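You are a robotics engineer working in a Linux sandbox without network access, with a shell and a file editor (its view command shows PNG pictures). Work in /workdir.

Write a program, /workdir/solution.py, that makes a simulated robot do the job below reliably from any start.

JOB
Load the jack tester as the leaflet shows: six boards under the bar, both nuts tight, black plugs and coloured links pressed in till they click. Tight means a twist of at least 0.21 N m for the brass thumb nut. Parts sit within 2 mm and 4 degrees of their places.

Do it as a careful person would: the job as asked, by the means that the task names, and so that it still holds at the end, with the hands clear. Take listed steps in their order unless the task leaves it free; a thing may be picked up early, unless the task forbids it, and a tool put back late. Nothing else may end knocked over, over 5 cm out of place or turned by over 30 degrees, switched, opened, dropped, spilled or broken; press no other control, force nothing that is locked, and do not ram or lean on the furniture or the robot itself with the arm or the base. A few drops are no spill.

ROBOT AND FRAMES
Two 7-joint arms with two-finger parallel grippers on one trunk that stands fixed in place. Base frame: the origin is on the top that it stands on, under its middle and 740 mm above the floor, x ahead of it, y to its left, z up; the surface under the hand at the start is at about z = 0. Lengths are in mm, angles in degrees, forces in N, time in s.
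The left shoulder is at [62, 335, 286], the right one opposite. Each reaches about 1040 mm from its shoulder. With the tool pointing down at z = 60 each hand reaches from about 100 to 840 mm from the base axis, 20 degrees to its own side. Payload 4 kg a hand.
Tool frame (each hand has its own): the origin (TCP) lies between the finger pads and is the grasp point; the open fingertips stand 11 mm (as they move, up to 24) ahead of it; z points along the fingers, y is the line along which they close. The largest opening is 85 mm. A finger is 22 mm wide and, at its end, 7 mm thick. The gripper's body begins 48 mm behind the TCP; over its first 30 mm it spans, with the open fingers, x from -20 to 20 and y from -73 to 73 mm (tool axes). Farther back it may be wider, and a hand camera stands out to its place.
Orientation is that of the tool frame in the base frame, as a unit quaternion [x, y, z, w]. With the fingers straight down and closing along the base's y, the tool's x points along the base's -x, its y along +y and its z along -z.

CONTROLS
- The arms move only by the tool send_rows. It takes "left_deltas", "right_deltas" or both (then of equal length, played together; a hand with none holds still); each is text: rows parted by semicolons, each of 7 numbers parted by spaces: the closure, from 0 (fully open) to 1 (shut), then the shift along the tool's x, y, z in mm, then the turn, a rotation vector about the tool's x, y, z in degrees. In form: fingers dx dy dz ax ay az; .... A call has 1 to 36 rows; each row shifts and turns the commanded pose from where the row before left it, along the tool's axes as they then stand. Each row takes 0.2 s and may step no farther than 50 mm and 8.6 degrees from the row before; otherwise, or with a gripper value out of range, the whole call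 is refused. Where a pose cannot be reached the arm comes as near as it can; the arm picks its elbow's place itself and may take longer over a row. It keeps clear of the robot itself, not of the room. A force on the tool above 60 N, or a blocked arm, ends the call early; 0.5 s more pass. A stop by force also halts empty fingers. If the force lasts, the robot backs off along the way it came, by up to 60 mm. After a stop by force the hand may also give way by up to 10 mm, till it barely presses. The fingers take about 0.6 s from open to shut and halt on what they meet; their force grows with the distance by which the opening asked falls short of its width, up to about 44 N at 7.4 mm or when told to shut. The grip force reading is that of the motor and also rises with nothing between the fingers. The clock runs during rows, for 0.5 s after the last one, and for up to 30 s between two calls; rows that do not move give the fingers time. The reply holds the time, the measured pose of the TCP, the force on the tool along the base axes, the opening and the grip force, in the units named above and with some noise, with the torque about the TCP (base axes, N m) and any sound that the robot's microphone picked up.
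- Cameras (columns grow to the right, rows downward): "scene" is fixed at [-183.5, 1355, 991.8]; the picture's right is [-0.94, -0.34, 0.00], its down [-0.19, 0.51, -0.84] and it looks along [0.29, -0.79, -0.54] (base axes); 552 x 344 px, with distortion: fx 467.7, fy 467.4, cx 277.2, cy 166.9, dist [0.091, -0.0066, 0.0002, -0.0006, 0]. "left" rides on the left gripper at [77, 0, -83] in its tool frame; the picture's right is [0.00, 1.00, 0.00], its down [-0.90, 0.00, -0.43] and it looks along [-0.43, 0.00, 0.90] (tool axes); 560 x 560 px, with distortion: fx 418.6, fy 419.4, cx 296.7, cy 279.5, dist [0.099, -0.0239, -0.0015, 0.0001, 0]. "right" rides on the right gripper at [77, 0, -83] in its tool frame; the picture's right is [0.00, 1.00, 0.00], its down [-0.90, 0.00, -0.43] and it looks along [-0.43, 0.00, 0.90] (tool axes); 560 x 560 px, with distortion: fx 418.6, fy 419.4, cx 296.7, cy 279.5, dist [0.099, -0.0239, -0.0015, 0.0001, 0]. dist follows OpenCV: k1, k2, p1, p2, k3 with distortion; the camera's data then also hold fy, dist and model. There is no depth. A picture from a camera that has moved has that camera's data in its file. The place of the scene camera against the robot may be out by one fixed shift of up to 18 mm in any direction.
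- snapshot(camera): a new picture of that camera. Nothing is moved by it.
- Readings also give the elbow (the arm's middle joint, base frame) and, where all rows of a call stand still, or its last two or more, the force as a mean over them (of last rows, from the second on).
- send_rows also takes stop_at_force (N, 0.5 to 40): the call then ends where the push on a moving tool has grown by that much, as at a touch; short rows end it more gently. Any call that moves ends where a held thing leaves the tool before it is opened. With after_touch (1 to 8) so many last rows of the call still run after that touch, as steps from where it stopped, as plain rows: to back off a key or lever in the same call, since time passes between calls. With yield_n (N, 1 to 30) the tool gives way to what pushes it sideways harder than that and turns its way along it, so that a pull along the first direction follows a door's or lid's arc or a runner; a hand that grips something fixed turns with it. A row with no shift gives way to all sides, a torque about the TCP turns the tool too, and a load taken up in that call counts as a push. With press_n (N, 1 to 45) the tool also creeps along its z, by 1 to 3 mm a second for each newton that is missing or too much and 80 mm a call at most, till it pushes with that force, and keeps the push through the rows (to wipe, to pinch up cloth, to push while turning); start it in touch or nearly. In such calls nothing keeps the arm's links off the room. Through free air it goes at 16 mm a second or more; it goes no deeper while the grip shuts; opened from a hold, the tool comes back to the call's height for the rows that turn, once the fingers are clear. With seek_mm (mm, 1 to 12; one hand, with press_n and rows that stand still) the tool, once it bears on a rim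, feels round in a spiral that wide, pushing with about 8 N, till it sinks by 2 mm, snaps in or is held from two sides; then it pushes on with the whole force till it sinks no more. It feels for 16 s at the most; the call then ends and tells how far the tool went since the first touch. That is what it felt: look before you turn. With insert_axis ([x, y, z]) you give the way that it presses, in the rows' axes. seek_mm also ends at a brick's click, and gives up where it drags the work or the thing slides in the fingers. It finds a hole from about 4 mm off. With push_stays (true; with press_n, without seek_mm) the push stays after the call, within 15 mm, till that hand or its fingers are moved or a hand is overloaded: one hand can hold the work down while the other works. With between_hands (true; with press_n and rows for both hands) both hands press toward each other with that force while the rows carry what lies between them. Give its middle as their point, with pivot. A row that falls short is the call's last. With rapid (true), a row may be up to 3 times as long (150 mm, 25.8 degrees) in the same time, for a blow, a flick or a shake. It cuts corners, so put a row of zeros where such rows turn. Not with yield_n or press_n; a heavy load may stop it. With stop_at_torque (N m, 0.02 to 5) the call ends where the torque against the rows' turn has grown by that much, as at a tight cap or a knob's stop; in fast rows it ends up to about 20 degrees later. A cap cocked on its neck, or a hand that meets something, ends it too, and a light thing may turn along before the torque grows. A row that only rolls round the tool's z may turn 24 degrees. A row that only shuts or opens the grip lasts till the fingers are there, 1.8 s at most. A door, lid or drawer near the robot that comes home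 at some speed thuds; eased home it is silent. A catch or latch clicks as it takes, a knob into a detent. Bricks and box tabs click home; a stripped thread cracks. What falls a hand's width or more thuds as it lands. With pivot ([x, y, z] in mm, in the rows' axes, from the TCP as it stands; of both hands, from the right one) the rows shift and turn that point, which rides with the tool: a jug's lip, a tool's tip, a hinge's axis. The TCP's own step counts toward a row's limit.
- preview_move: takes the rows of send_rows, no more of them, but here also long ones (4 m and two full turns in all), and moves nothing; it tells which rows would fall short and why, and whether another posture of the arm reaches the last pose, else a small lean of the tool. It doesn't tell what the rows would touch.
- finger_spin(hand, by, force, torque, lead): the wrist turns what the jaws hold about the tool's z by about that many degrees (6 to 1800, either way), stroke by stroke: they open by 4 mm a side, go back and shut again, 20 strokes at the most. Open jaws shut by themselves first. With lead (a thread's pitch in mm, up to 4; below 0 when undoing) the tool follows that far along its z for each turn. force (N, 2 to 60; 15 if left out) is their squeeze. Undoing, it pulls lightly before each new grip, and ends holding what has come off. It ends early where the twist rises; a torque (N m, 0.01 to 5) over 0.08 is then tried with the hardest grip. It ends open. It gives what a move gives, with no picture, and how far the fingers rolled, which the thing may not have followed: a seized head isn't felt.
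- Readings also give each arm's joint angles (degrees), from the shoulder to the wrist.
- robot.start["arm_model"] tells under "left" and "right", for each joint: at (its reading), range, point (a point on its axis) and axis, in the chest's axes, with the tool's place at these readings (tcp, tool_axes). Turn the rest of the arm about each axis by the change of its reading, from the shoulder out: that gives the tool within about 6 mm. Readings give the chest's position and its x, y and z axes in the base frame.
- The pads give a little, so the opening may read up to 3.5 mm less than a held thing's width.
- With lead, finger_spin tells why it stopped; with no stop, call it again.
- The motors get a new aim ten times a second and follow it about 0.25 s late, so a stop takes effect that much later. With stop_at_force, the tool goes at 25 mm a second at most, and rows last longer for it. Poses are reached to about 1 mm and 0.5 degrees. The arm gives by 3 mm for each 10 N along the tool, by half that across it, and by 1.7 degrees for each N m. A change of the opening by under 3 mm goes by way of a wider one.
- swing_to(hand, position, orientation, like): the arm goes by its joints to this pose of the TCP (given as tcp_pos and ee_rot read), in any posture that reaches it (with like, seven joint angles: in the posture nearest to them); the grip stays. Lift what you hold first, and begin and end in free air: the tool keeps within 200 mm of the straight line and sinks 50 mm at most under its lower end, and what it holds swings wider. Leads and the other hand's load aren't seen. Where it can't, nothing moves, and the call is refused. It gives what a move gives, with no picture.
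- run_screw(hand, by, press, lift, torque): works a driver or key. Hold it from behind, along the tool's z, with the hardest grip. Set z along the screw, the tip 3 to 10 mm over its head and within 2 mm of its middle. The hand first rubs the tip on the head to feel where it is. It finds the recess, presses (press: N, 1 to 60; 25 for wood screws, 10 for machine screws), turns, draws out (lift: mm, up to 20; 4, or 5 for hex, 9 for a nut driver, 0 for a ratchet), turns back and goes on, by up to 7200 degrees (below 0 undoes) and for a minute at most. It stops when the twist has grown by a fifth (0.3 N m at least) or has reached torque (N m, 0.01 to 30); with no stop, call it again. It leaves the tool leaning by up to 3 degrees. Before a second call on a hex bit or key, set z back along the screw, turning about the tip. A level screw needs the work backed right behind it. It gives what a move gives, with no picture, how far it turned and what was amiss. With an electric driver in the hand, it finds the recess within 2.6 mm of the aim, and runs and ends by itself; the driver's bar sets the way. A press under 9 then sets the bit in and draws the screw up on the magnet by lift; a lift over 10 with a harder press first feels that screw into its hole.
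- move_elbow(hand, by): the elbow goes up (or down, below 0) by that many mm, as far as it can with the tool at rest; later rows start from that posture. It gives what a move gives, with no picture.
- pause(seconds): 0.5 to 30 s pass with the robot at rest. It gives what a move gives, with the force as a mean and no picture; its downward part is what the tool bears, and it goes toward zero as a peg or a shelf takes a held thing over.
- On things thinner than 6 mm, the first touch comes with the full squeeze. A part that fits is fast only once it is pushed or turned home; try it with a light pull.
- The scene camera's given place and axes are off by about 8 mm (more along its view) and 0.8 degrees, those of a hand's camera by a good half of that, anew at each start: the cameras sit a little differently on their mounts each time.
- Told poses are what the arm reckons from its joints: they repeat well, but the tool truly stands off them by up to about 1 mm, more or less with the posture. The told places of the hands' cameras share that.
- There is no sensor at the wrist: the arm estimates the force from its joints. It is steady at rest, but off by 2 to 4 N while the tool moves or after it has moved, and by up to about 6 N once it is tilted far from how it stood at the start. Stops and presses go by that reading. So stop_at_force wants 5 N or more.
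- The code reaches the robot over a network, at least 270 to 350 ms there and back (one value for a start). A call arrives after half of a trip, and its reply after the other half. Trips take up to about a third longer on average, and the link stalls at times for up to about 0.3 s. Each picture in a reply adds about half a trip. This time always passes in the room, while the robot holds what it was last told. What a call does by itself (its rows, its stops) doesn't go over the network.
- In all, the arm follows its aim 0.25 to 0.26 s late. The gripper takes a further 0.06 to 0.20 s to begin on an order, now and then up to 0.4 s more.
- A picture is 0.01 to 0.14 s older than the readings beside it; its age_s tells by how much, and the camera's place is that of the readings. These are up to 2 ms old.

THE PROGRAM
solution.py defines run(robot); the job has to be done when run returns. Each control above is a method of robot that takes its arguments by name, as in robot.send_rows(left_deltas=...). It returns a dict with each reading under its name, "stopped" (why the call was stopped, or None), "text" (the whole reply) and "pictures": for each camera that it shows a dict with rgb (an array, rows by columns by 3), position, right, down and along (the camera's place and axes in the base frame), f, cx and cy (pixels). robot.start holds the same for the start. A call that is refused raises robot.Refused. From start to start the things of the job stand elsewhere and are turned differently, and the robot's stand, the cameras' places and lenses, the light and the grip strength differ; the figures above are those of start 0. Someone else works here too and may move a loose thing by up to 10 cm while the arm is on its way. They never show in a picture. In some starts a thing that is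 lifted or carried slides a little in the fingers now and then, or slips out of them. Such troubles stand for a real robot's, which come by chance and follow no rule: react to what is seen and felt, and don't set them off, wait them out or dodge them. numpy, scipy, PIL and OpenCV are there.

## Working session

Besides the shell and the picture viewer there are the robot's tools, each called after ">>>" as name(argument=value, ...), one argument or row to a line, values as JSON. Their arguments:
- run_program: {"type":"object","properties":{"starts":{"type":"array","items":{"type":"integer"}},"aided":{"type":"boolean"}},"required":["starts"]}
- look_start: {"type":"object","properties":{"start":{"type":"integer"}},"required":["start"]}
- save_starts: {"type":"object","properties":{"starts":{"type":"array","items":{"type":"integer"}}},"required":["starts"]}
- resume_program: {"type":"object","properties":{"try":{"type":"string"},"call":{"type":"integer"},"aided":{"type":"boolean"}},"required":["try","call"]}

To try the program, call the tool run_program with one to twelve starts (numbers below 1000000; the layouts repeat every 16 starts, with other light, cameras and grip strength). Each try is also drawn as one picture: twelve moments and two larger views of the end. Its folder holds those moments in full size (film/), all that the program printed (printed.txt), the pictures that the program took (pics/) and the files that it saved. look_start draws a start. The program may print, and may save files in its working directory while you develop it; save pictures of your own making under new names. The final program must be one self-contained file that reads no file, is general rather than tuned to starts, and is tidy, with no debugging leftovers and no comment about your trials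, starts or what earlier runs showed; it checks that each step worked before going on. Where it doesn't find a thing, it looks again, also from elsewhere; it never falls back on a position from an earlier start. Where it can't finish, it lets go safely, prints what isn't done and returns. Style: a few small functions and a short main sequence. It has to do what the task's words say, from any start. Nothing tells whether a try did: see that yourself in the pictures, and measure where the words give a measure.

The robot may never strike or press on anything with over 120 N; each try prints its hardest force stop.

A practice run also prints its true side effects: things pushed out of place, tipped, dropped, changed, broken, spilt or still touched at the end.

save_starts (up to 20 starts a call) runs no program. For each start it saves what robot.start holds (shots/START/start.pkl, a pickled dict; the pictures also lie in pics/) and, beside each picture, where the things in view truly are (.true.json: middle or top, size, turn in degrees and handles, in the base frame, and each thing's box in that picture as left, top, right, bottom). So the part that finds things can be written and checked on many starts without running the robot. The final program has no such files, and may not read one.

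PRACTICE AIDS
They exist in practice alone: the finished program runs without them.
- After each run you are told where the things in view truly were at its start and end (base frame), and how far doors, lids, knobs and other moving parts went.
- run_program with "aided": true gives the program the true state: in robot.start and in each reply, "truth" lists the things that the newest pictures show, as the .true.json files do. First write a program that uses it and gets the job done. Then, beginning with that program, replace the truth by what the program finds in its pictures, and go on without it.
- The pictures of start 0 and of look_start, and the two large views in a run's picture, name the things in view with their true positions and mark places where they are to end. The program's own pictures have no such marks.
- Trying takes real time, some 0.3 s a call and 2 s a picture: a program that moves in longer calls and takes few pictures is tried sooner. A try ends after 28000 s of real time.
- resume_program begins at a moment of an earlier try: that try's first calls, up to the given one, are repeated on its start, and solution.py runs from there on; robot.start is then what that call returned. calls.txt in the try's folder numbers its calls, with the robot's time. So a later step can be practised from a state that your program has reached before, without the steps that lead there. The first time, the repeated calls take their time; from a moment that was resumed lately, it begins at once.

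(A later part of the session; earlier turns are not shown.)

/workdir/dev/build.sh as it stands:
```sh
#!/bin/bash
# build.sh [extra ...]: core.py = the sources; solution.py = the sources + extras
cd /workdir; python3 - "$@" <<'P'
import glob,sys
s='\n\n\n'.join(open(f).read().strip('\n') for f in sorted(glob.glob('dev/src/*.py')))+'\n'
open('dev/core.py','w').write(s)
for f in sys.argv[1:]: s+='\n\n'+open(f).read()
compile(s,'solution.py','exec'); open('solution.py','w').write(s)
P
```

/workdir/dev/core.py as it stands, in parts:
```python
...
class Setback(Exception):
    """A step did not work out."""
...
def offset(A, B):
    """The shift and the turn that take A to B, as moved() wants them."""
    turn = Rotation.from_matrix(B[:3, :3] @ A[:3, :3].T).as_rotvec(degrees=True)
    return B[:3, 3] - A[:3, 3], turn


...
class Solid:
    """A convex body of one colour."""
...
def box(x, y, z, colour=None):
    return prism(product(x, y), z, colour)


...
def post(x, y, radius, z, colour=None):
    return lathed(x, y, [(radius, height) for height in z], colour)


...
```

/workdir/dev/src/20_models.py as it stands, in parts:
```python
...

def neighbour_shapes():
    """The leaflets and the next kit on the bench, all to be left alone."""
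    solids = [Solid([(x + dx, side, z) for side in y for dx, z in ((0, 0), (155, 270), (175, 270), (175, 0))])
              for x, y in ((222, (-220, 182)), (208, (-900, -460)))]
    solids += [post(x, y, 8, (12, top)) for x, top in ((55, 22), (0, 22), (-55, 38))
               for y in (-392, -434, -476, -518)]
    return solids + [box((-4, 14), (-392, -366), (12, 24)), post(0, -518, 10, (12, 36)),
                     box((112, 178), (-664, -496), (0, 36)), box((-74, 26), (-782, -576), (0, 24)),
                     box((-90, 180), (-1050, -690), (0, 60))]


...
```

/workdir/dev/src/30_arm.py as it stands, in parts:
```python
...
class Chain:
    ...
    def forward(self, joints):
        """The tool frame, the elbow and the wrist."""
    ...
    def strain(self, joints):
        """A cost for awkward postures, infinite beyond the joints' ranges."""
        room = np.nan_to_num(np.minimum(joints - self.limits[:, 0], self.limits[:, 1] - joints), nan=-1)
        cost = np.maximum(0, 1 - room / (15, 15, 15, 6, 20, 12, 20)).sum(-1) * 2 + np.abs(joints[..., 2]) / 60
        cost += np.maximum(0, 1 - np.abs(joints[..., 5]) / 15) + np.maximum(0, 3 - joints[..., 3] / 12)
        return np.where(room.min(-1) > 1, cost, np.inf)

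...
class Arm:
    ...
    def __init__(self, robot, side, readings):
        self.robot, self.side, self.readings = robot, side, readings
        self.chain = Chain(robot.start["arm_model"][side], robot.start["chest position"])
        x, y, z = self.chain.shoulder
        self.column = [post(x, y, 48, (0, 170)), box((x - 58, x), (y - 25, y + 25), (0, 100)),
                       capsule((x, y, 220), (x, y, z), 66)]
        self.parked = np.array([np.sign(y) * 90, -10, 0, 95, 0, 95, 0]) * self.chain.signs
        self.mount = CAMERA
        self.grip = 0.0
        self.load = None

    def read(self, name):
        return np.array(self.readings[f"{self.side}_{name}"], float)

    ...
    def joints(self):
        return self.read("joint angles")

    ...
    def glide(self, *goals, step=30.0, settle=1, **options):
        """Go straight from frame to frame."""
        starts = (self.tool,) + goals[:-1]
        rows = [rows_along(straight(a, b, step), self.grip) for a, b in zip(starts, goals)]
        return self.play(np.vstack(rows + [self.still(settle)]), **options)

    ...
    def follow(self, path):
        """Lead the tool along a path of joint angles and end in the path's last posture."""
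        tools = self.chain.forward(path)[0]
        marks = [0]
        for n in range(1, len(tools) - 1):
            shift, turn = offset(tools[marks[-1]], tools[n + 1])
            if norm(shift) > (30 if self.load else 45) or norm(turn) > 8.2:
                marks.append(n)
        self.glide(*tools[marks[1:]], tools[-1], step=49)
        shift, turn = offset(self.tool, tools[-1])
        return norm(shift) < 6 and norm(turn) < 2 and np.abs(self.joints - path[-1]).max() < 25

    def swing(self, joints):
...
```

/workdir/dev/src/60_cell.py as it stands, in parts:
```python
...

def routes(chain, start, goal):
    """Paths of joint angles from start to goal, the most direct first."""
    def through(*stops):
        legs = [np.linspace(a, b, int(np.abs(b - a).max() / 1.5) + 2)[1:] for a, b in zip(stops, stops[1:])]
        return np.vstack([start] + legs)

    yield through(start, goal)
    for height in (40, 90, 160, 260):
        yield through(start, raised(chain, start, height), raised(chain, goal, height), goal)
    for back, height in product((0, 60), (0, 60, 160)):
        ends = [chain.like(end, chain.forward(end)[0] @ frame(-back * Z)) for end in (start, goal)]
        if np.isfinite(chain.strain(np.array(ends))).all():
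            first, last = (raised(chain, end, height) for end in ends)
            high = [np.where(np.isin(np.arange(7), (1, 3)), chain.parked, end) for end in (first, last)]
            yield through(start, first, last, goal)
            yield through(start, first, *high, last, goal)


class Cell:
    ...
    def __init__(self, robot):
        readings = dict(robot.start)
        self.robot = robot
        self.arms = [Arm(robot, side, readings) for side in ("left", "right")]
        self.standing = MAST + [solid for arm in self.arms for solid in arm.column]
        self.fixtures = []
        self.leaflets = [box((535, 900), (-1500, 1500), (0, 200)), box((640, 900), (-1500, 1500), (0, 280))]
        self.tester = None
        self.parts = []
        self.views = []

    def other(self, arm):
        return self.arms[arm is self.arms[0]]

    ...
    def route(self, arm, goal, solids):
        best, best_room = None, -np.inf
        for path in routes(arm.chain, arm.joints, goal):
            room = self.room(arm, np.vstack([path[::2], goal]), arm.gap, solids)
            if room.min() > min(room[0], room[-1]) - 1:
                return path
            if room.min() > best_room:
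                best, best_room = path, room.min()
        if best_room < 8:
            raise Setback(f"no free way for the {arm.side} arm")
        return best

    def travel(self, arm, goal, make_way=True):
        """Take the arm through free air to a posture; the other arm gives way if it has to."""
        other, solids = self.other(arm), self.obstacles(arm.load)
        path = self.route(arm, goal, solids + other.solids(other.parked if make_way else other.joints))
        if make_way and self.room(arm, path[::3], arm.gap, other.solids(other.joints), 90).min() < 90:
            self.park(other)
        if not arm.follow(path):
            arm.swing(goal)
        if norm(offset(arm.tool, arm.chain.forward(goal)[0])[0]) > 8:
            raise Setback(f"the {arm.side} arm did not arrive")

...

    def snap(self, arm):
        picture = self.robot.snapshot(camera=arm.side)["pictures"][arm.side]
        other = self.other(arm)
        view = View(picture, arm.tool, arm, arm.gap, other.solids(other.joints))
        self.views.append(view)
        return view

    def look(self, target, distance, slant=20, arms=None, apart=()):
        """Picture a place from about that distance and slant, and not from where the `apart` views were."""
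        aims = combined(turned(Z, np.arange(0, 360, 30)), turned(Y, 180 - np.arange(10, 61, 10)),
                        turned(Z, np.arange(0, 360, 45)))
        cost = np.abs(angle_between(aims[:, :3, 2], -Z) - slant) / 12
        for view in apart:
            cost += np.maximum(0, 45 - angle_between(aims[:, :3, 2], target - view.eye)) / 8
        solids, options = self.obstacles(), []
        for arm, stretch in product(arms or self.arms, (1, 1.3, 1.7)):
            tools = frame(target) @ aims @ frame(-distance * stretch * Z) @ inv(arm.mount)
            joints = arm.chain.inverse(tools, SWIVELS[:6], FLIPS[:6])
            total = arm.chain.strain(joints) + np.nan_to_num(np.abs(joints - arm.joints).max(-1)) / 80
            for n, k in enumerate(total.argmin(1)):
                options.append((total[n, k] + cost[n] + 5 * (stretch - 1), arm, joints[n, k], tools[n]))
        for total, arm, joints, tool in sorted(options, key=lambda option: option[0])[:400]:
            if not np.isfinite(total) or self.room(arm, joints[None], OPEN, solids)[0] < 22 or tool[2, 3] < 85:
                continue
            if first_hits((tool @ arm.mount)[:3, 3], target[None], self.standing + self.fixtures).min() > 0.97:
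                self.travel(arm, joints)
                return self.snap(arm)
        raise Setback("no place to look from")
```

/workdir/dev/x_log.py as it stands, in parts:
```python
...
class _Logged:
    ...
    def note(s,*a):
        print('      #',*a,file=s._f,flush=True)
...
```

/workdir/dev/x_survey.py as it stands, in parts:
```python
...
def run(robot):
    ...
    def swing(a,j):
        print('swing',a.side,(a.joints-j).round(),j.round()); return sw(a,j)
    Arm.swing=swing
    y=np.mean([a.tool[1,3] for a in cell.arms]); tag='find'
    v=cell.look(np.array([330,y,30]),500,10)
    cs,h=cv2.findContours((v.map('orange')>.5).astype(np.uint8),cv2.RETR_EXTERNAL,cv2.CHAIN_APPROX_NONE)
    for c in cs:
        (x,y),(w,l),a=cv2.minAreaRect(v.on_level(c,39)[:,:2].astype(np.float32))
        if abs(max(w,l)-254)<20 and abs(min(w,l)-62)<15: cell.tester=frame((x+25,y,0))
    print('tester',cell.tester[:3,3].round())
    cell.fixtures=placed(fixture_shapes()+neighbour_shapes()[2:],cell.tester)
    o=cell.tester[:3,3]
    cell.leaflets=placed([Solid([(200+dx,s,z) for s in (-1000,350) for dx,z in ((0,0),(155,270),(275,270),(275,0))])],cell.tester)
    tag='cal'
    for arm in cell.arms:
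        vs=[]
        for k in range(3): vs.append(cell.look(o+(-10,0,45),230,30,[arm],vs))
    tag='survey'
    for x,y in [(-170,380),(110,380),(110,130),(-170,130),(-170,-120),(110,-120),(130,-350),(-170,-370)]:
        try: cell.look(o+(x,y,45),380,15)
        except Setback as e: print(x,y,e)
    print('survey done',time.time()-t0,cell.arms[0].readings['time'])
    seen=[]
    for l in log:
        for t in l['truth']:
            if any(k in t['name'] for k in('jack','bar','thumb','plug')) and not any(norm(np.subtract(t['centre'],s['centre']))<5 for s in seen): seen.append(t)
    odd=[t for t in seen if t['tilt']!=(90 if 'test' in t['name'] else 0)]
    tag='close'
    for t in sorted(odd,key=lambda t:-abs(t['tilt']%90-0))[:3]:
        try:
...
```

View /workdir/view/a.jpg

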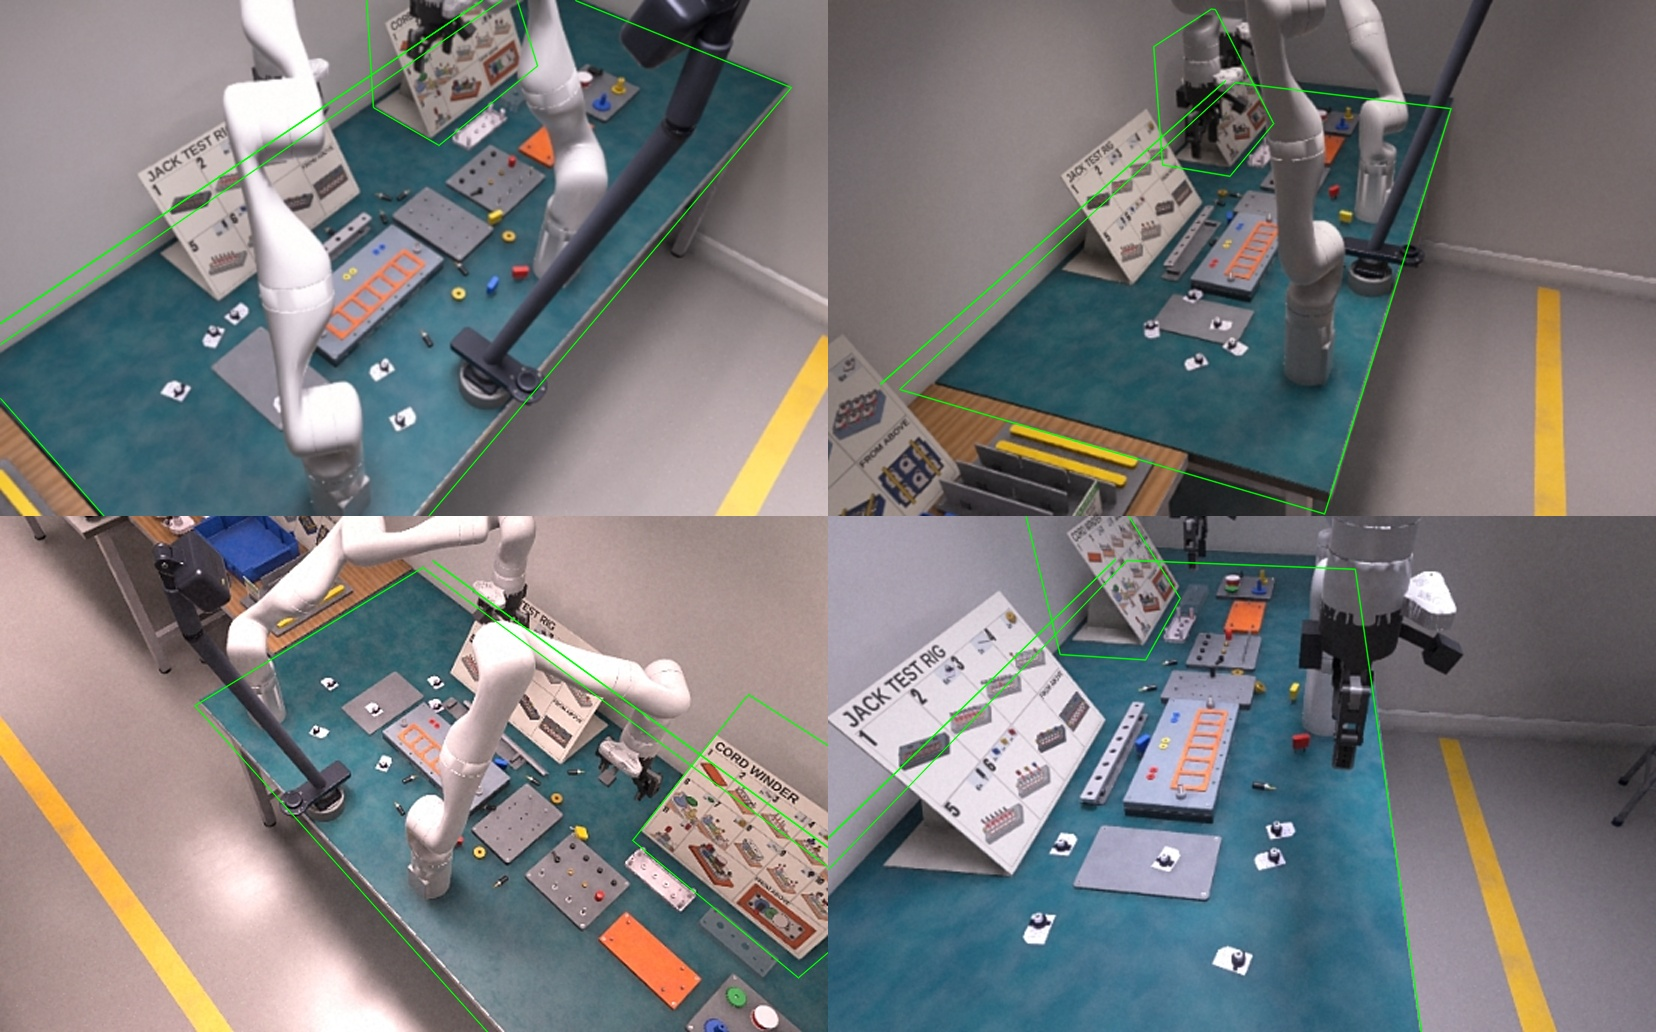

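```bash
cd /workdir
python3 - <<'E'
import re
p='/workdir/dev/src/20_models.py'; s=open(p).read()
a=s.index('def neighbour_shapes'); b=s.index('BENCH =')
s=s[:a]+'''def easel(x, y):
    """The room taken by a leaflet that leans back from a foot line at x."""
    return Solid([(x + back, side, z) for side in y for back, z in ((0, 0), (155, 270), (260, 270), (260, 0))])


def neighbour_shapes():
    """The walls, and the other kits on both sides, all to be left alone."""
    solids = [post(x, y, 8, (12, top)) for x, top in ((55, 22), (0, 22), (-55, 38)) for y in (-392, -434, -476, -518)]
    return solids + [box((-4, 14), (-392, -366), (12, 24)), post(0, -518, 10, (12, 36)),
                     box((112, 178), (-664, -496), (0, 36)), box((-74, 26), (-782, -576), (0, 24)),
                     box((-90, 180), (-1050, -690), (0, 60)), easel(208, (-900, -460)),
                     box((-200, 440), (630, 1500), (0, 170)), easel(150, (630, 1500)),
                     box((435, 600), (-1500, 1500), (0, 1500)), box((-900, 600), (-1500, -1290), (0, 1500))]


'''+s[b:]
open(p,'w').write(s)
p='/workdir/dev/src/30_arm.py'; s=open(p).read()
s=s.replace("np.array([np.sign(y) * 90, -10, 0, 95, 0, 95, 0]) * self.chain.signs","np.array([np.sign(y) * 80, -3, 0, 112, 0, 71, 0]) * self.chain.signs")
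s=s.replace('''        self.glide(*tools[marks[1:]], tools[-1], step=49)
        shift, turn = offset(self.tool, tools[-1])
        return norm(shift) < 6 and norm(turn) < 2 and np.abs(self.joints - path[-1]).max() < 25
''','''        return self.glide(*tools[marks[1:]], tools[-1], step=49)

    def is_at(self, tool, within=6.0):
        shift, turn = offset(self.tool, tool)
        return norm(shift) < within and norm(turn) < 2.5
''').replace(" and end in the path's last posture","")
open(p,'w').write(s)
p='/workdir/dev/src/60_cell.py'; s=open(p).read()
s=s.replace('''def routes(chain, start, goal):
    """Paths of joint angles from start to goal, the most direct first."""
''','''def routes(arm, goal):
    """Paths of joint angles to the goal, the most direct first."""
    chain, start = arm.chain, arm.joints

''').replace("chain.parked, end","arm.parked, end").replace("routes(arm.chain, arm.joints, goal)","routes(arm, goal)")
s=s.replace("self.leaflets = [box((535, 900), (-1500, 1500), (0, 200)), box((640, 900), (-1500, 1500), (0, 280))]","self.leaflets = [easel(460, (-1500, 1500)), box((690, 900), (-1500, 1500), (0, 1500))]")
a=s.index("        if not arm.follow(path):"); b=s.index("    def snap(")
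s=s[:a]+'''        stopped = arm.follow(path)["stopped"] or ""
        if "force" in stopped or "outside" in stopped:
            raise Setback(f"the {arm.side} arm met something on its way")
        tool = arm.chain.forward(goal)[0]
        if not arm.is_at(tool) or arm.chain.strain(arm.joints) > arm.chain.strain(goal) + 0.8:
            arm.swing(goal)
        if not arm.is_at(tool):
            raise Setback(f"the {arm.side} arm did not arrive")

    def park(self, arm):
        goal = np.r_[arm.parked[:6], np.clip(arm.joints[6], -150, 150)]
        if arm.joints[5] * goal[5] < 0:
            goal[4:6] = np.copysign(155, arm.joints[4]), -goal[5]
        if not arm.is_at(arm.chain.forward(goal)[0], 30):
            self.travel(arm, goal, make_way=False)

'''+s[b:]
s=s.replace("if not arm.is_at(arm.chain.forward(goal)[0], 30):","if np.abs(goal - arm.joints).max() > 30:").replace("other.solids(other.joints), 90).min() < 90","other.solids(other.joints), 70).min() < 70")
s=s.replace("np.nan_to_num(np.abs(joints - arm.joints).max(-1)) / 80","np.nan_to_num(norm(joints - arm.joints, axis=-1)) / 100")
open(p,'w').write(s)
p='/workdir/dev/src/30_arm.py'; s=open(p).read()
s=s.replace("cost += np.maximum(0, 1 - np.abs(joints[..., 5]) / 15) + np.maximum(0, 3 - joints[..., 3] / 12)","cost += np.clip(1 - joints[..., 5] * self.signs[5] / 15, 0, 1) + np.maximum(0, 3 - joints[..., 3] / 12)")
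open(p,'w').write(s)
p='/workdir/dev/x_survey.py'; s=open(p).read()
s=s.replace("neighbour_shapes()[2:]","neighbour_shapes()")
s=s.replace("        print('swing',a.side","        note('swing',a.side").replace("print('tester'","note('tester'").replace("print('survey done'","note('survey done'")
open(p,'w').write(s)
E
dev/build.sh dev/x_survey.py dev/x_log.py
```

```text
(no output)
```

>>> run_program(
  starts=[0,2,3,4,7,9,10,11,12,13,14,15],
  aided=true,
)

```text
start 0: the program ran to its end; ended at 111 s after 49 calls; force stops 0; side effects: none; picture: runs/007_start0/film.png
truly, at the start (base frame, mm): jack board middle [370.0, 186.0, 15.0], turned -15.0 degrees; jack board middle [272.0, 264.0, 15.0], turned -79.0 degrees; jack board middle [217.0, 321.0, 14.0], turned -106.0 degrees; jack board middle [409.0, 327.0, 13.0], turned -152.0 degrees; jack board middle [280.0, 386.0, 9.0], turned 135.0 degrees; clamp bar middle [486.0, -59.0, 8.0], turned -87.0 degrees; brass thumb nut middle [487.0, -295.0, 8.0], turned 119.0 degrees; black test plug middle [445.0, -303.0, 6.0], turned 90.0 degrees; black test plug middle [480.0, -245.0, 7.0], turned -110.0 degrees; black test plug middle [218.0, -107.0, 7.0], turned 100.0 degrees; black test plug middle [413.0, -54.0, 7.0], turned 167.0 degrees; red link plug middle [179.0, -379.0, 20.0], turned 61.0 degrees; yellow link plug middle [116.0, -251.0, 20.0], turned -9.0 degrees; blue link plug middle [406.0, -141.0, 20.0], turned 110.0 degrees; black push rivet middle [370.0, -397.0, 12.0], turned -90.0 degrees; black push rivet middle [370.0, -439.0, 12.0], turned -90.0 degrees
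truly, at the end (base frame, mm): jack board middle [370.0, 186.0, 15.0], turned -15.0 degrees; jack board middle [272.0, 264.0, 15.0], turned -79.0 degrees; jack board middle [217.0, 321.0, 14.0], turned -106.0 degrees; jack board middle [171.0, -56.0, 9.0], turned -70.0 degrees; jack board middle [409.0, 327.0, 13.0], turned -152.0 degrees; jack board middle [280.0, 386.0, 9.0], turned 135.0 degrees; clamp bar middle [486.0, -59.0, 8.0], turned -87.0 degrees; brass thumb nut middle [206.0, -203.0, 14.0], turned 72.0 degrees; black test plug middle [90.0, -46.0, 7.0], turned -71.0 degrees; black test plug middle [91.0, -166.0, 7.0], turned 153.0 degrees; black test plug middle [413.0, -54.0, 7.0], turned 167.0 degrees; red link plug middle [179.0, -379.0, 20.0], turned 61.0 degrees; yellow link plug middle [116.0, -251.0, 20.0], turned -9.0 degrees; blue link plug middle [406.0, -141.0, 20.0], turned 110.0 degrees; leaflet middle [623.0, -24.0, 133.0], turned -90.0 degrees; steel axle middle [260.0, -523.0, 22.0], turned -90.0 degrees
n 18 86.97985315322876
real 87 s, cpu 1 s

start 2: the program ran to its end; ended at 93 s after 45 calls; force stops 0; side effects: none; picture: runs/007_start2/film.png
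truly, at the start (base frame, mm): jack board middle [300.0, 306.0, 15.0], turned 147.0 degrees; jack board middle [482.0, 316.0, 9.0], turned -180.0 degrees; jack board middle [483.0, 468.0, 9.0], turned 70.0 degrees; jack board middle [435.0, 382.0, 13.0], turned -26.0 degrees; jack board middle [383.0, 508.0, 9.0], turned -171.0 degrees; clamp bar middle [455.0, 95.0, 21.0], turned -90.0 degrees; brass thumb nut middle [409.0, -22.0, 8.0], turned -48.0 degrees; brass thumb nut middle [408.0, 105.0, 8.0], turned 117.0 degrees; black test plug middle [436.0, -241.0, 6.0], turned -135.0 degrees; black test plug middle [135.0, -78.0, 7.0], turned -61.0 degrees; black test plug middle [446.0, -100.0, 7.0], turned 38.0 degrees; black test plug middle [532.0, -175.0, 7.0], turned -155.0 degrees; black test plug middle [118.0, 5.0, 7.0], turned 67.0 degrees; black test plug middle [278.0, -249.0, 6.0], turned -91.0 degrees; red link plug middle [408.0, -74.0, 7.0], turned 0.0 degrees; yellow link plug middle [461.0, -295.0, 20.0], turned 140.0 degrees
truly, at the end (base frame, mm): jack board middle [300.0, 306.0, 15.0], turned 147.0 degrees; jack board middle [383.0, 508.0, 9.0], turned -171.0 degrees; clamp bar middle [455.0, 95.0, 21.0], turned -90.0 degrees; brass thumb nut middle [409.0, -22.0, 8.0], turned -48.0 degrees; brass thumb nut middle [408.0, 105.0, 8.0], turned 117.0 degrees; black test plug middle [436.0, -241.0, 6.0], turned -135.0 degrees; black test plug middle [135.0, -78.0, 7.0], turned -61.0 degrees; black test plug middle [446.0, -100.0, 7.0], turned 38.0 degrees; black test plug middle [532.0, -175.0, 7.0], turned -155.0 degrees; black test plug middle [118.0, 5.0, 7.0], turned 67.0 degrees; red link plug middle [408.0, -74.0, 7.0], turned 0.0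 degrees; leaflet middle [620.0, 84.0, 133.0], turned -90.0 degrees
n 18 79.10980558395386
real 79 s, cpu 1 s

start 3: the program ran to its end; ended at 90 s after 44 calls; force stops 0; side effects: none; picture: runs/007_start3/film.png
truly, at the start (base frame, mm): jack board middle [367.0, 367.0, 9.0], turned 149.0 degrees; jack board middle [442.0, 347.0, 9.0], turned -3.0 degrees; jack board middle [282.0, 254.0, 15.0], turned 23.0 degrees; jack board middle [174.0, 150.0, 9.0], turned 161.0 degrees; jack board middle [358.0, 237.0, 15.0], turned 136.0 degrees; jack board middle [444.0, 197.0, 9.0], turned -53.0 degrees; clamp bar middle [455.0, -5.0, 21.0], turned -90.0 degrees; brass thumb nut middle [427.0, -336.0, 8.0], turned -110.0 degrees; brass thumb nut middle [459.0, -260.0, 8.0], turned 142.0 degrees; black test plug middle [511.0, -201.0, 7.0], turned -138.0 degrees; black test plug middle [127.0, -52.0, 7.0], turned 147.0 degrees; black test plug middle [263.0, -187.0, 18.0], turned 89.0 degrees; black test plug middle [368.0, -187.0, 14.0], turned -65.0 degrees; black test plug middle [202.0, -103.0, 7.0], turned -32.0 degrees; red link plug middle [75.0, -109.0, 20.0], turned -22.0 degrees; yellow link plug middle [201.0, 69.0, 20.0], turned 156.0 degrees
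truly, at the end (base frame, mm): jack board middle [367.0, 367.0, 9.0], turned 149.0 degrees; jack board middle [442.0, 347.0, 9.0], turned -3.0 degrees; jack board middle [282.0, 254.0, 15.0], turned 23.0 degrees; jack board middle [174.0, 150.0, 9.0], turned 161.0 degrees; jack board middle [358.0, 237.0, 15.0], turned 136.0 degrees; jack board middle [444.0, 197.0, 9.0], turned -53.0 degrees; clamp bar middle [455.0, -5.0, 21.0], turned -90.0 degrees; brass thumb nut middle [427.0, -336.0, 8.0], turned -110.0 degrees; brass thumb nut middle [459.0, -260.0, 8.0], turned 142.0 degrees; black test plug middle [127.0, -52.0, 7.0], turned 147.0 degrees; black test plug middle [134.0, -266.0, 7.0], turned 41.0 degrees; black test plug middle [263.0, -187.0, 18.0], turned 89.0 degrees; black test plug middle [368.0, -187.0, 14.0], turned -65.0 degrees; black test plug middle [202.0, -103.0, 7.0], turned -32.0 degrees; red link plug middle [75.0, -109.0, 20.0], turned -22.0 degrees; yellow link plug middle [201.0, 69.0, 20.0], turned 156.0 degrees
n 18 71.88098645210266
real 72 s, cpu 1 s

start 4: the program crashed; ended at 3 s after 2 calls; force stops 0; side effects: none; picture: runs/007_start4/film.png
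truly, at the start (base frame, mm): jack board middle [126.0, 191.0, 9.0], turned 23.0 degrees; jack board middle [252.0, 307.0, 9.0], turned -180.0 degrees; jack board middle [284.0, 149.0, 15.0], turned 176.0 degrees; jack board middle [192.0, -4.0, 9.0], turned 115.0 degrees; jack board middle [422.0, 46.0, 12.0], turned 159.0 degrees; jack board middle [480.0, 110.0, 9.0], turned 171.0 degrees; clamp bar middle [483.0, -160.0, 12.0], turned 88.0 degrees; brass thumb nut middle [192.0, -359.0, 8.0], turned -131.0 degrees; brass thumb nut middle [443.0, -381.0, 8.0], turned -133.0 degrees; black test plug middle [209.0, -88.0, 7.0], turned -103.0 degrees; black test plug middle [177.0, -445.0, 7.0], turned 85.0 degrees; black test plug middle [296.0, -286.0, 14.0], turned -31.0 degrees; black test plug middle [442.0, -302.0, 6.0], turned -168.0 degrees; black test plug middle [130.0, -134.0, 7.0], turned -10.0 degrees; black test plug middle [544.0, -359.0, 7.0], turned -130.0 degrees; yellow link plug middle [409.0, -481.0, 15.0], turned 49.0 degrees
truly, at the end (base frame, mm): jack board middle [126.0, 191.0, 9.0], turned 23.0 degrees; jack board middle [252.0, 307.0, 9.0], turned -180.0 degrees; jack board middle [284.0, 149.0, 15.0], turned 176.0 degrees; jack board middle [192.0, -4.0, 9.0], turned 115.0 degrees; jack board middle [422.0, 46.0, 12.0], turned 159.0 degrees; jack board middle [480.0, 110.0, 9.0], turned 171.0 degrees; clamp bar middle [483.0, -160.0, 12.0], turned 88.0 degrees; brass thumb nut middle [192.0, -359.0, 8.0], turned -131.0 degrees; brass thumb nut middle [443.0, -381.0, 8.0], turned -133.0 degrees; black test plug middle [209.0, -88.0, 7.0], turned -103.0 degrees; black test plug middle [177.0, -445.0, 7.0], turned 85.0 degrees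; black test plug middle [296.0, -286.0, 14.0], turned -31.0 degrees; black test plug middle [442.0, -302.0, 6.0], turned -168.0 degrees; black test plug middle [130.0, -134.0, 7.0], turned -10.0 degrees; black test plug middle [544.0, -359.0, 7.0], turned -130.0 degrees; red link plug middle [166.0, -302.0, 20.0], turned 122.0 degrees
Traceback (most recent call last):
  File "solution.py", line 754, in run
    c=_tm.process_time(); _run(r); builtins.print('real %.0f s, cpu %.0f s'%(_tm.time()-r._t,_tm.process_time()-c))
                          ~~~~^^^
  File "solution.py", line 693, in run
    note('tester',cell.tester[:3,3].round())
                  ~~~~~~~~~~~^^^^^^
TypeError: 'NoneType' object is not subscriptable

start 7: the program ran to its end; ended at 101 s after 50 calls; force stops 0; side effects: none; picture: runs/007_start7/film.png
truly, at the start (base frame, mm): jack board middle [376.0, 328.0, 13.0], turned -174.0 degrees; jack board middle [137.0, 103.0, 9.0], turned 173.0 degrees; jack board middle [152.0, 257.0, 9.0], turned 75.0 degrees; jack board middle [478.0, 269.0, 9.0], turned -160.0 degrees; jack board middle [408.0, 146.0, 9.0], turned -171.0 degrees; jack board middle [272.0, 203.0, 15.0], turned -143.0 degrees; clamp bar middle [455.0, -5.0, 21.0], turned -90.0 degrees; brass thumb nut middle [210.0, -202.0, 11.0], turned 175.0 degrees; black test plug middle [496.0, -71.0, 7.0], turned 148.0 degrees; black test plug middle [131.0, -99.0, 7.0], turned -97.0 degrees; black test plug middle [500.0, -298.0, 7.0], turned -50.0 degrees; black test plug middle [383.0, -185.0, 7.0], turned -117.0 degrees; black test plug middle [161.0, 30.0, 7.0], turned -109.0 degrees; yellow link plug middle [491.0, -206.0, 20.0], turned -59.0 degrees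; blue link plug middle [404.0, -341.0, 16.0], turned 59.0 degrees; black push rivet middle [370.0, -397.0, 12.0], turned -90.0 degrees
truly, at the end (base frame, mm): jack board middle [376.0, 328.0, 13.0], turned -174.0 degrees; jack board middle [137.0, 103.0, 9.0], turned 173.0 degrees; jack board middle [152.0, 257.0, 9.0], turned 75.0 degrees; jack board middle [478.0, 269.0, 9.0], turned -160.0 degrees; jack board middle [272.0, 203.0, 15.0], turned -143.0 degrees; black test plug middle [131.0, -99.0, 7.0], turned -97.0 degrees; black test plug middle [500.0, -298.0, 7.0], turned -50.0 degrees; black test plug middle [161.0, 30.0, 7.0], turned -109.0 degrees; red link plug middle [266.0, -356.0, 20.0], turned 117.0 degrees; yellow link plug middle [491.0, -206.0, 20.0], turned -59.0 degrees; blue link plug middle [404.0, -341.0, 16.0], turned 59.0 degrees; red crank handle middle [315.0, -523.0, 24.0], turned -90.0 degrees; black push rivet middle [370.0, -523.0, 12.0], turned -90.0 degrees; black push rivet middle [370.0, -481.0, 12.0], turned -90.0 degrees; long black pawl middle [319.0, -388.0, 19.0], turned -50.0 degrees; leaflet middle [629.0, -5.0, 133.0], turned -90.0 degrees
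n 18 86.64230585098267
real 87 s, cpu 1 s

start 9: the program ran to its end; ended at 93 s after 46 calls; force stops 0; side effects: none; picture: runs/007_start9/film.png
truly, at the start (base frame, mm): jack board middle [292.0, 206.0, 15.0], turned 66.0 degrees; jack board middle [190.0, 293.0, 9.0], turned -65.0 degrees; jack board middle [165.0, -90.0, 9.0], turned 100.0 degrees; jack board middle [100.0, 37.0, 9.0], turned 57.0 degrees; jack board middle [116.0, 167.0, 9.0], turned -179.0 degrees; jack board middle [386.0, 223.0, 14.0], turned -150.0 degrees; clamp bar middle [463.0, 110.0, 15.0], turned 94.0 degrees; brass thumb nut middle [195.0, -143.0, 8.0], turned -85.0 degrees; brass thumb nut middle [456.0, -195.0, 13.0], turned -107.0 degrees; black test plug middle [376.0, -286.0, 18.0], turned 107.0 degrees; black test plug middle [108.0, -450.0, 7.0], turned -79.0 degrees; black test plug middle [540.0, -365.0, 7.0], turned -11.0 degrees; black test plug middle [584.0, -398.0, 7.0], turned 10.0 degrees; black test plug middle [75.0, -226.0, 7.0], turned -83.0 degrees; black test plug middle [479.0, -426.0, 7.0], turned 82.0 degrees; red link plug middle [151.0, -231.0, 20.0], turned -55.0 degrees
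truly, at the end (base frame, mm): jack board middle [292.0, 206.0, 15.0], turned 66.0 degrees; jack board middle [190.0, 293.0, 9.0], turned -65.0 degrees; jack board middle [165.0, -90.0, 9.0], turned 100.0 degrees; jack board middle [100.0, 37.0, 9.0], turned 57.0 degrees; jack board middle [116.0, 167.0, 9.0], turned -179.0 degrees; jack board middle [386.0, 223.0, 14.0], turned -150.0 degrees; clamp bar middle [463.0, 110.0, 15.0], turned 94.0 degrees; brass thumb nut middle [195.0, -143.0, 8.0], turned -85.0 degrees; brass thumb nut middle [456.0, -195.0, 13.0], turned -107.0 degrees; black test plug middle [376.0, -286.0, 18.0], turned 107.0 degrees; black test plug middle [108.0, -450.0, 7.0], turned -79.0 degrees; black test plug middle [584.0, -398.0, 7.0], turned 10.0 degrees; black test plug middle [75.0, -226.0, 7.0], turned -83.0 degrees; red link plug middle [151.0, -231.0, 20.0], turned -55.0 degrees; blue link plug middle [451.0, -283.0, 20.0], turned 82.0 degrees; long black pawl middle [319.0, -488.0, 19.0], turned -50.0 degrees
n 16 84.44097757339478
real 84 s, cpu 1 s

start 10: the program ran to its end; ended at 92 s after 44 calls; force stops 0; side effects: none; picture: runs/007_start10/film.png
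truly, at the start (base frame, mm): jack board middle [412.0, 406.0, 9.0], turned -52.0 degrees; jack board middle [228.0, 347.0, 9.0], turned -102.0 degrees; jack board middle [187.0, 23.0, 9.0], turned 130.0 degrees; jack board middle [68.0, 85.0, 9.0], turned -139.0 degrees; jack board middle [511.0, 234.0, 9.0], turned -81.0 degrees; jack board middle [168.0, 108.0, 9.0], turned -19.0 degrees; clamp bar middle [455.0, -5.0, 21.0], turned -90.0 degrees; brass thumb nut middle [434.0, -357.0, 8.0], turned 34.0 degrees; brass thumb nut middle [295.0, -238.0, 25.0], turned -82.0 degrees; black test plug middle [255.0, -348.0, 6.0], turned -179.0 degrees; black test plug middle [186.0, -79.0, 7.0], turned -75.0 degrees; black test plug middle [354.0, -362.0, 6.0], turned 95.0 degrees; black test plug middle [185.0, -138.0, 7.0], turned 98.0 degrees; black test plug middle [348.0, -186.0, 18.0], turned 137.0 degrees; black test plug middle [217.0, -282.0, 24.0], turned 175.0 degrees; red link plug middle [163.0, -291.0, 20.0], turned -48.0 degrees
truly, at the end (base frame, mm): jack board middle [412.0, 406.0, 9.0], turned -52.0 degrees; jack board middle [228.0, 347.0, 9.0], turned -102.0 degrees; jack board middle [187.0, 23.0, 9.0], turned 130.0 degrees; jack board middle [68.0, 85.0, 9.0], turned -139.0 degrees; jack board middle [511.0, 234.0, 9.0], turned -81.0 degrees; jack board middle [168.0, 108.0, 9.0], turned -19.0 degrees; clamp bar middle [455.0, -5.0, 21.0], turned -90.0 degrees; brass thumb nut middle [434.0, -357.0, 8.0], turned 34.0 degrees; brass thumb nut middle [295.0, -238.0, 25.0], turned -82.0 degrees; black test plug middle [255.0, -348.0, 6.0], turned -179.0 degrees; black test plug middle [186.0, -79.0, 7.0], turned -75.0 degrees; black test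 plug middle [354.0, -362.0, 6.0], turned 95.0 degrees; black test plug middle [185.0, -138.0, 7.0], turned 98.0 degrees; black test plug middle [217.0, -282.0, 24.0], turned 175.0 degrees; red link plug middle [163.0, -291.0, 20.0], turned -48.0 degrees; blue link plug middle [124.0, -119.0, 20.0], turned -100.0 degrees
n 17 76.88504076004028
real 77 s, cpu 1 s

start 11: the program ran to its end; ended at 111 s after 50 calls; force stops 0; side effects: none; picture: runs/007_start11/film.png
truly, at the start (base frame, mm): jack board middle [401.0, 620.0, 14.0], turned -72.0 degrees; jack board middle [329.0, 486.0, 14.0], turned -92.0 degrees; jack board middle [325.0, 697.0, 9.0], turned 152.0 degrees; jack board middle [182.0, 363.0, 9.0], turned 140.0 degrees; jack board middle [90.0, 646.0, 9.0], turned -130.0 degrees; jack board middle [111.0, 488.0, 9.0], turned -101.0 degrees; clamp bar middle [485.0, 133.0, 7.0], turned -89.0 degrees; brass thumb nut middle [442.0, -60.0, 8.0], turned -80.0 degrees; brass thumb nut middle [175.0, -16.0, 8.0], turned -135.0 degrees; black test plug middle [225.0, 189.0, 7.0], turned -159.0 degrees; black test plug middle [260.0, -3.0, 25.0], turned 80.0 degrees; black test plug middle [278.0, 115.0, 7.0], turned 112.0 degrees; black test plug middle [442.0, 126.0, 6.0], turned 51.0 degrees; black test plug middle [414.0, 258.0, 8.0], turned 56.0 degrees; red link plug middle [194.0, 61.0, 7.0], turned 108.0 degrees; yellow link plug middle [155.0, 191.0, 20.0], turned -140.0 degrees
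truly, at the end (base frame, mm): jack board middle [401.0, 620.0, 14.0], turned -72.0 degrees; jack board middle [325.0, 697.0, 9.0], turned 152.0 degrees; jack board middle [182.0, 363.0, 9.0], turned 140.0 degrees; jack board middle [90.0, 646.0, 9.0], turned -130.0 degrees; jack board middle [111.0, 488.0, 9.0], turned -101.0 degrees; clamp bar middle [485.0, 133.0, 7.0], turned -89.0 degrees; brass thumb nut middle [442.0, -60.0, 8.0], turned -80.0 degrees; brass thumb nut middle [175.0, -16.0, 8.0], turned -135.0 degrees; black test plug middle [225.0, 189.0, 7.0], turned -159.0 degrees; black test plug middle [260.0, -3.0, 25.0], turned 80.0 degrees; black test plug middle [278.0, 115.0, 7.0], turned 112.0 degrees; black test plug middle [442.0, 126.0, 6.0], turned 51.0 degrees; black test plug middle [414.0, 258.0, 8.0], turned 56.0 degrees; red link plug middle [194.0, 61.0, 7.0], turned 108.0 degrees; yellow link plug middle [155.0, 191.0, 20.0], turned -140.0 degrees; blue drive gear middle [270.0, -565.0, 31.0], turned -90.0 degrees
n 18 81.0984787940979
real 81 s, cpu 1 s

start 12: the program ran to its end; ended at 72 s after 34 calls; force stops 0; side effects: none; picture: runs/007_start12/film.png
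truly, at the start (base frame, mm): jack board middle [225.0, 93.0, 15.0], turned 105.0 degrees; jack board middle [108.0, 193.0, 9.0], turned -8.0 degrees; jack board middle [122.0, 58.0, 9.0], turned 33.0 degrees; jack board middle [25.0, -142.0, 9.0], turned -145.0 degrees; jack board middle [134.0, -56.0, 9.0], turned 33.0 degrees; jack board middle [439.0, 66.0, 9.0], turned -152.0 degrees; clamp bar middle [405.0, -155.0, 21.0], turned -90.0 degrees; brass thumb nut middle [149.0, -375.0, 8.0], turned -106.0 degrees; brass thumb nut middle [447.0, -114.0, 8.0], turned 13.0 degrees; black test plug middle [402.0, -404.0, 7.0], turned 137.0 degrees; black test plug middle [143.0, -142.0, 7.0], turned 139.0 degrees; black test plug middle [437.0, -474.0, 7.0], turned -6.0 degrees; black test plug middle [443.0, -155.0, 7.0], turned -170.0 degrees; black test plug middle [-21.0, -316.0, 7.0], turned -148.0 degrees; red link plug middle [415.0, -351.0, 20.0], turned -53.0 degrees; yellow link plug middle [164.0, -189.0, 20.0], turned -170.0 degrees
truly, at the end (base frame, mm): jack board middle [225.0, 93.0, 15.0], turned 105.0 degrees; jack board middle [108.0, 193.0, 9.0], turned -8.0 degrees; jack board middle [122.0, 58.0, 9.0], turned 33.0 degrees; jack board middle [25.0, -142.0, 9.0], turned -145.0 degrees; jack board middle [134.0, -56.0, 9.0], turned 33.0 degrees; jack board middle [439.0, 66.0, 9.0], turned -152.0 degrees; clamp bar middle [405.0, -155.0, 21.0], turned -90.0 degrees; brass thumb nut middle [149.0, -375.0, 8.0], turned -106.0 degrees; brass thumb nut middle [447.0, -114.0, 8.0], turned 13.0 degrees; black test plug middle [402.0, -404.0, 7.0], turned 137.0 degrees; black test plug middle [143.0, -142.0, 7.0], turned 139.0 degrees; black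 test plug middle [437.0, -474.0, 7.0], turned -6.0 degrees; black test plug middle [443.0, -155.0, 7.0], turned -170.0 degrees; black test plug middle [-21.0, -316.0, 7.0], turned -148.0 degrees; black test plug middle [92.0, -530.0, 7.0], turned -19.0 degrees; red link plug middle [415.0, -351.0, 20.0], turned -53.0 degrees
n 17 65.42246389389038
real 65 s, cpu 1 s

start 13: the program ran to its end; ended at 108 s after 51 calls; force stops 0; side effects: none; picture: runs/007_start13/film.png
truly, at the start (base frame, mm): jack board middle [361.0, 681.0, 15.0], turned -113.0 degrees; jack board middle [222.0, 547.0, 9.0], turned 179.0 degrees; jack board middle [325.0, 815.0, 9.0], turned -117.0 degrees; jack board middle [262.0, 724.0, 14.0], turned 50.0 degrees; jack board middle [416.0, 786.0, 9.0], turned -34.0 degrees; clamp bar middle [455.0, 395.0, 21.0], turned -90.0 degrees; brass thumb nut middle [280.0, 215.0, 14.0], turned -180.0 degrees; brass thumb nut middle [191.0, 120.0, 8.0], turned -56.0 degrees; black test plug middle [509.0, 72.0, 7.0], turned 75.0 degrees; black test plug middle [373.0, 213.0, 14.0], turned 69.0 degrees; black test plug middle [111.0, 166.0, 7.0], turned -44.0 degrees; black test plug middle [616.0, 194.0, 7.0], turned -167.0 degrees; black test plug middle [230.0, 18.0, 18.0], turned 25.0 degrees; black test plug middle [565.0, 128.0, 7.0], turned -18.0 degrees; red link plug middle [362.0, 50.0, 20.0], turned -116.0 degrees; yellow link plug middle [404.0, 254.0, 20.0], turned -116.0 degrees
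truly, at the end (base frame, mm): jack board middle [84.0, 667.0, 9.0], turned -149.0 degrees; jack board middle [361.0, 681.0, 15.0], turned -113.0 degrees; jack board middle [222.0, 547.0, 9.0], turned 179.0 degrees; jack board middle [325.0, 815.0, 9.0], turned -117.0 degrees; jack board middle [262.0, 724.0, 14.0], turned 50.0 degrees; jack board middle [416.0, 786.0, 9.0], turned -34.0 degrees; clamp bar middle [455.0, 395.0, 21.0], turned -90.0 degrees; brass thumb nut middle [280.0, 215.0, 14.0], turned -180.0 degrees; brass thumb nut middle [191.0, 120.0, 8.0], turned -56.0 degrees; black test plug middle [373.0, 213.0, 14.0], turned 69.0 degrees; black test plug middle [111.0, 166.0, 7.0], turned -44.0 degrees; black test plug middle [616.0, 194.0, 7.0], turned -167.0 degrees; black test plug middle [230.0, 18.0, 18.0], turned 25.0 degrees; red link plug middle [362.0, 50.0, 20.0], turned -116.0 degrees; yellow link plug middle [404.0, 254.0, 20.0], turned -116.0 degrees; blue link plug middle [194.0, 187.0, 20.0], turned -93.0 degrees
n 17 89.31495547294617
real 89 s, cpu 1 s

start 14: the program ran to its end; ended at 121 s after 49 calls; force stops 0; side effects: none; picture: runs/007_start14/film.png
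truly, at the start (base frame, mm): jack board middle [172.0, 901.0, 9.0], turned 77.0 degrees; jack board middle [127.0, 660.0, 9.0], turned -70.0 degrees; jack board middle [438.0, 887.0, 9.0], turned -175.0 degrees; jack board middle [141.0, 725.0, 9.0], turned 116.0 degrees; jack board middle [464.0, 734.0, 9.0], turned -1.0 degrees; jack board middle [295.0, 750.0, 15.0], turned -14.0 degrees; clamp bar middle [455.0, 495.0, 21.0], turned -90.0 degrees; brass thumb nut middle [209.0, 219.0, 11.0], turned -16.0 degrees; brass thumb nut middle [267.0, 159.0, 8.0], turned -113.0 degrees; black test plug middle [165.0, 559.0, 7.0], turned 84.0 degrees; black test plug middle [462.0, 251.0, 7.0], turned -62.0 degrees; black test plug middle [443.0, 122.0, 7.0], turned -63.0 degrees; black test plug middle [320.0, 197.0, 25.0], turned -100.0 degrees; red link plug middle [105.0, 439.0, 20.0], turned -158.0 degrees; yellow link plug middle [128.0, 251.0, 20.0], turned -103.0 degrees; blue link plug middle [404.0, 488.0, 20.0], turned 63.0 degrees
truly, at the end (base frame, mm): jack board middle [172.0, 901.0, 9.0], turned 77.0 degrees; jack board middle [127.0, 660.0, 9.0], turned -70.0 degrees; jack board middle [438.0, 887.0, 9.0], turned -175.0 degrees; jack board middle [141.0, 725.0, 9.0], turned 116.0 degrees; jack board middle [464.0, 734.0, 9.0], turned -1.0 degrees; jack board middle [295.0, 750.0, 15.0], turned -14.0 degrees; clamp bar middle [455.0, 495.0, 21.0], turned -90.0 degrees; brass thumb nut middle [209.0, 219.0, 11.0], turned -16.0 degrees; brass thumb nut middle [267.0, 159.0, 8.0], turned -113.0 degrees; black test plug middle [165.0, 559.0, 7.0], turned 84.0 degrees; black test plug middle [462.0, 251.0, 7.0], turned -62.0 degrees; black test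 plug middle [443.0, 122.0, 7.0], turned -63.0 degrees; black test plug middle [320.0, 197.0, 25.0], turned -100.0 degrees; red link plug middle [105.0, 439.0, 20.0], turned -158.0 degrees; yellow link plug middle [128.0, 251.0, 20.0], turned -103.0 degrees; blue link plug middle [404.0, 488.0, 20.0], turned 63.0 degrees
n 18 83.47294402122498
real 83 s, cpu 1 s

start 15: the program ran to its end; ended at 94 s after 40 calls; force stops 0; side effects: none; picture: runs/007_start15/film.png
truly, at the start (base frame, mm): jack board middle [164.0, 431.0, 9.0], turned -41.0 degrees; jack board middle [286.0, 291.0, 15.0], turned 17.0 degrees; jack board middle [86.0, 242.0, 9.0], turned -113.0 degrees; jack board middle [377.0, 295.0, 15.0], turned 15.0 degrees; jack board middle [284.0, 358.0, 15.0], turned 26.0 degrees; jack board middle [456.0, 319.0, 9.0], turned 30.0 degrees; clamp bar middle [455.0, 95.0, 21.0], turned -90.0 degrees; brass thumb nut middle [431.0, -198.0, 11.0], turned -82.0 degrees; brass thumb nut middle [241.0, -250.0, 8.0], turned -117.0 degrees; black test plug middle [443.0, -100.0, 7.0], turned -109.0 degrees; black test plug middle [122.0, -253.0, 7.0], turned 97.0 degrees; black test plug middle [124.0, 12.0, 7.0], turned -77.0 degrees; black test plug middle [190.0, 140.0, 7.0], turned -23.0 degrees; black test plug middle [199.0, -171.0, 7.0], turned -16.0 degrees; black test plug middle [190.0, 20.0, 7.0], turned -5.0 degrees; red link plug middle [126.0, -172.0, 20.0], turned 150.0 degrees
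truly, at the end (base frame, mm): jack board middle [164.0, 431.0, 9.0], turned -41.0 degrees; jack board middle [286.0, 291.0, 15.0], turned 17.0 degrees; jack board middle [86.0, 242.0, 9.0], turned -113.0 degrees; jack board middle [377.0, 295.0, 15.0], turned 15.0 degrees; jack board middle [284.0, 358.0, 15.0], turned 26.0 degrees; jack board middle [456.0, 319.0, 9.0], turned 30.0 degrees; clamp bar middle [455.0, 95.0, 21.0], turned -90.0 degrees; brass thumb nut middle [431.0, -198.0, 11.0], turned -82.0 degrees; brass thumb nut middle [241.0, -250.0, 8.0], turned -117.0 degrees; black test plug middle [443.0, -100.0, 7.0], turned -109.0 degrees; black test plug middle [124.0, 12.0, 7.0], turned -77.0 degrees; black test plug middle [190.0, 140.0, 7.0], turned -23.0 degrees; black test plug middle [199.0, -171.0, 7.0], turned -16.0 degrees; black test plug middle [190.0, 20.0, 7.0], turned -5.0 degrees; red link plug middle [126.0, -172.0, 20.0], turned 150.0 degrees; yellow link plug middle [384.0, -255.0, 20.0], turned -81.0 degrees
n 18 73.79257297515869
real 74 s, cpu 1 s
```

```bash
cd /workdir; ls -l --time-style=full-iso runs/007*/solution.py | awk '{print $7,$9}' | sort
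```

```text
11:31:27.454275604 runs/007_start12/solution.py
11:31:28.500870881 runs/007_start7/solution.py
11:31:29.175312901 runs/007_start13/solution.py
11:31:29.328278222 runs/007_start9/solution.py
11:31:53.709759079 runs/007_start0/solution.py
11:31:54.644857203 runs/007_start15/solution.py
11:31:55.940665366 runs/007_start10/solution.py
11:31:58.447131687 runs/007_start2/solution.py
11:32:18.750958966 runs/007_start4/solution.py
11:32:20.723879429 runs/007_start14/solution.py
11:32:23.148989474 runs/007_start11/solution.py
11:32:23.243657019 runs/007_start3/solution.py
```

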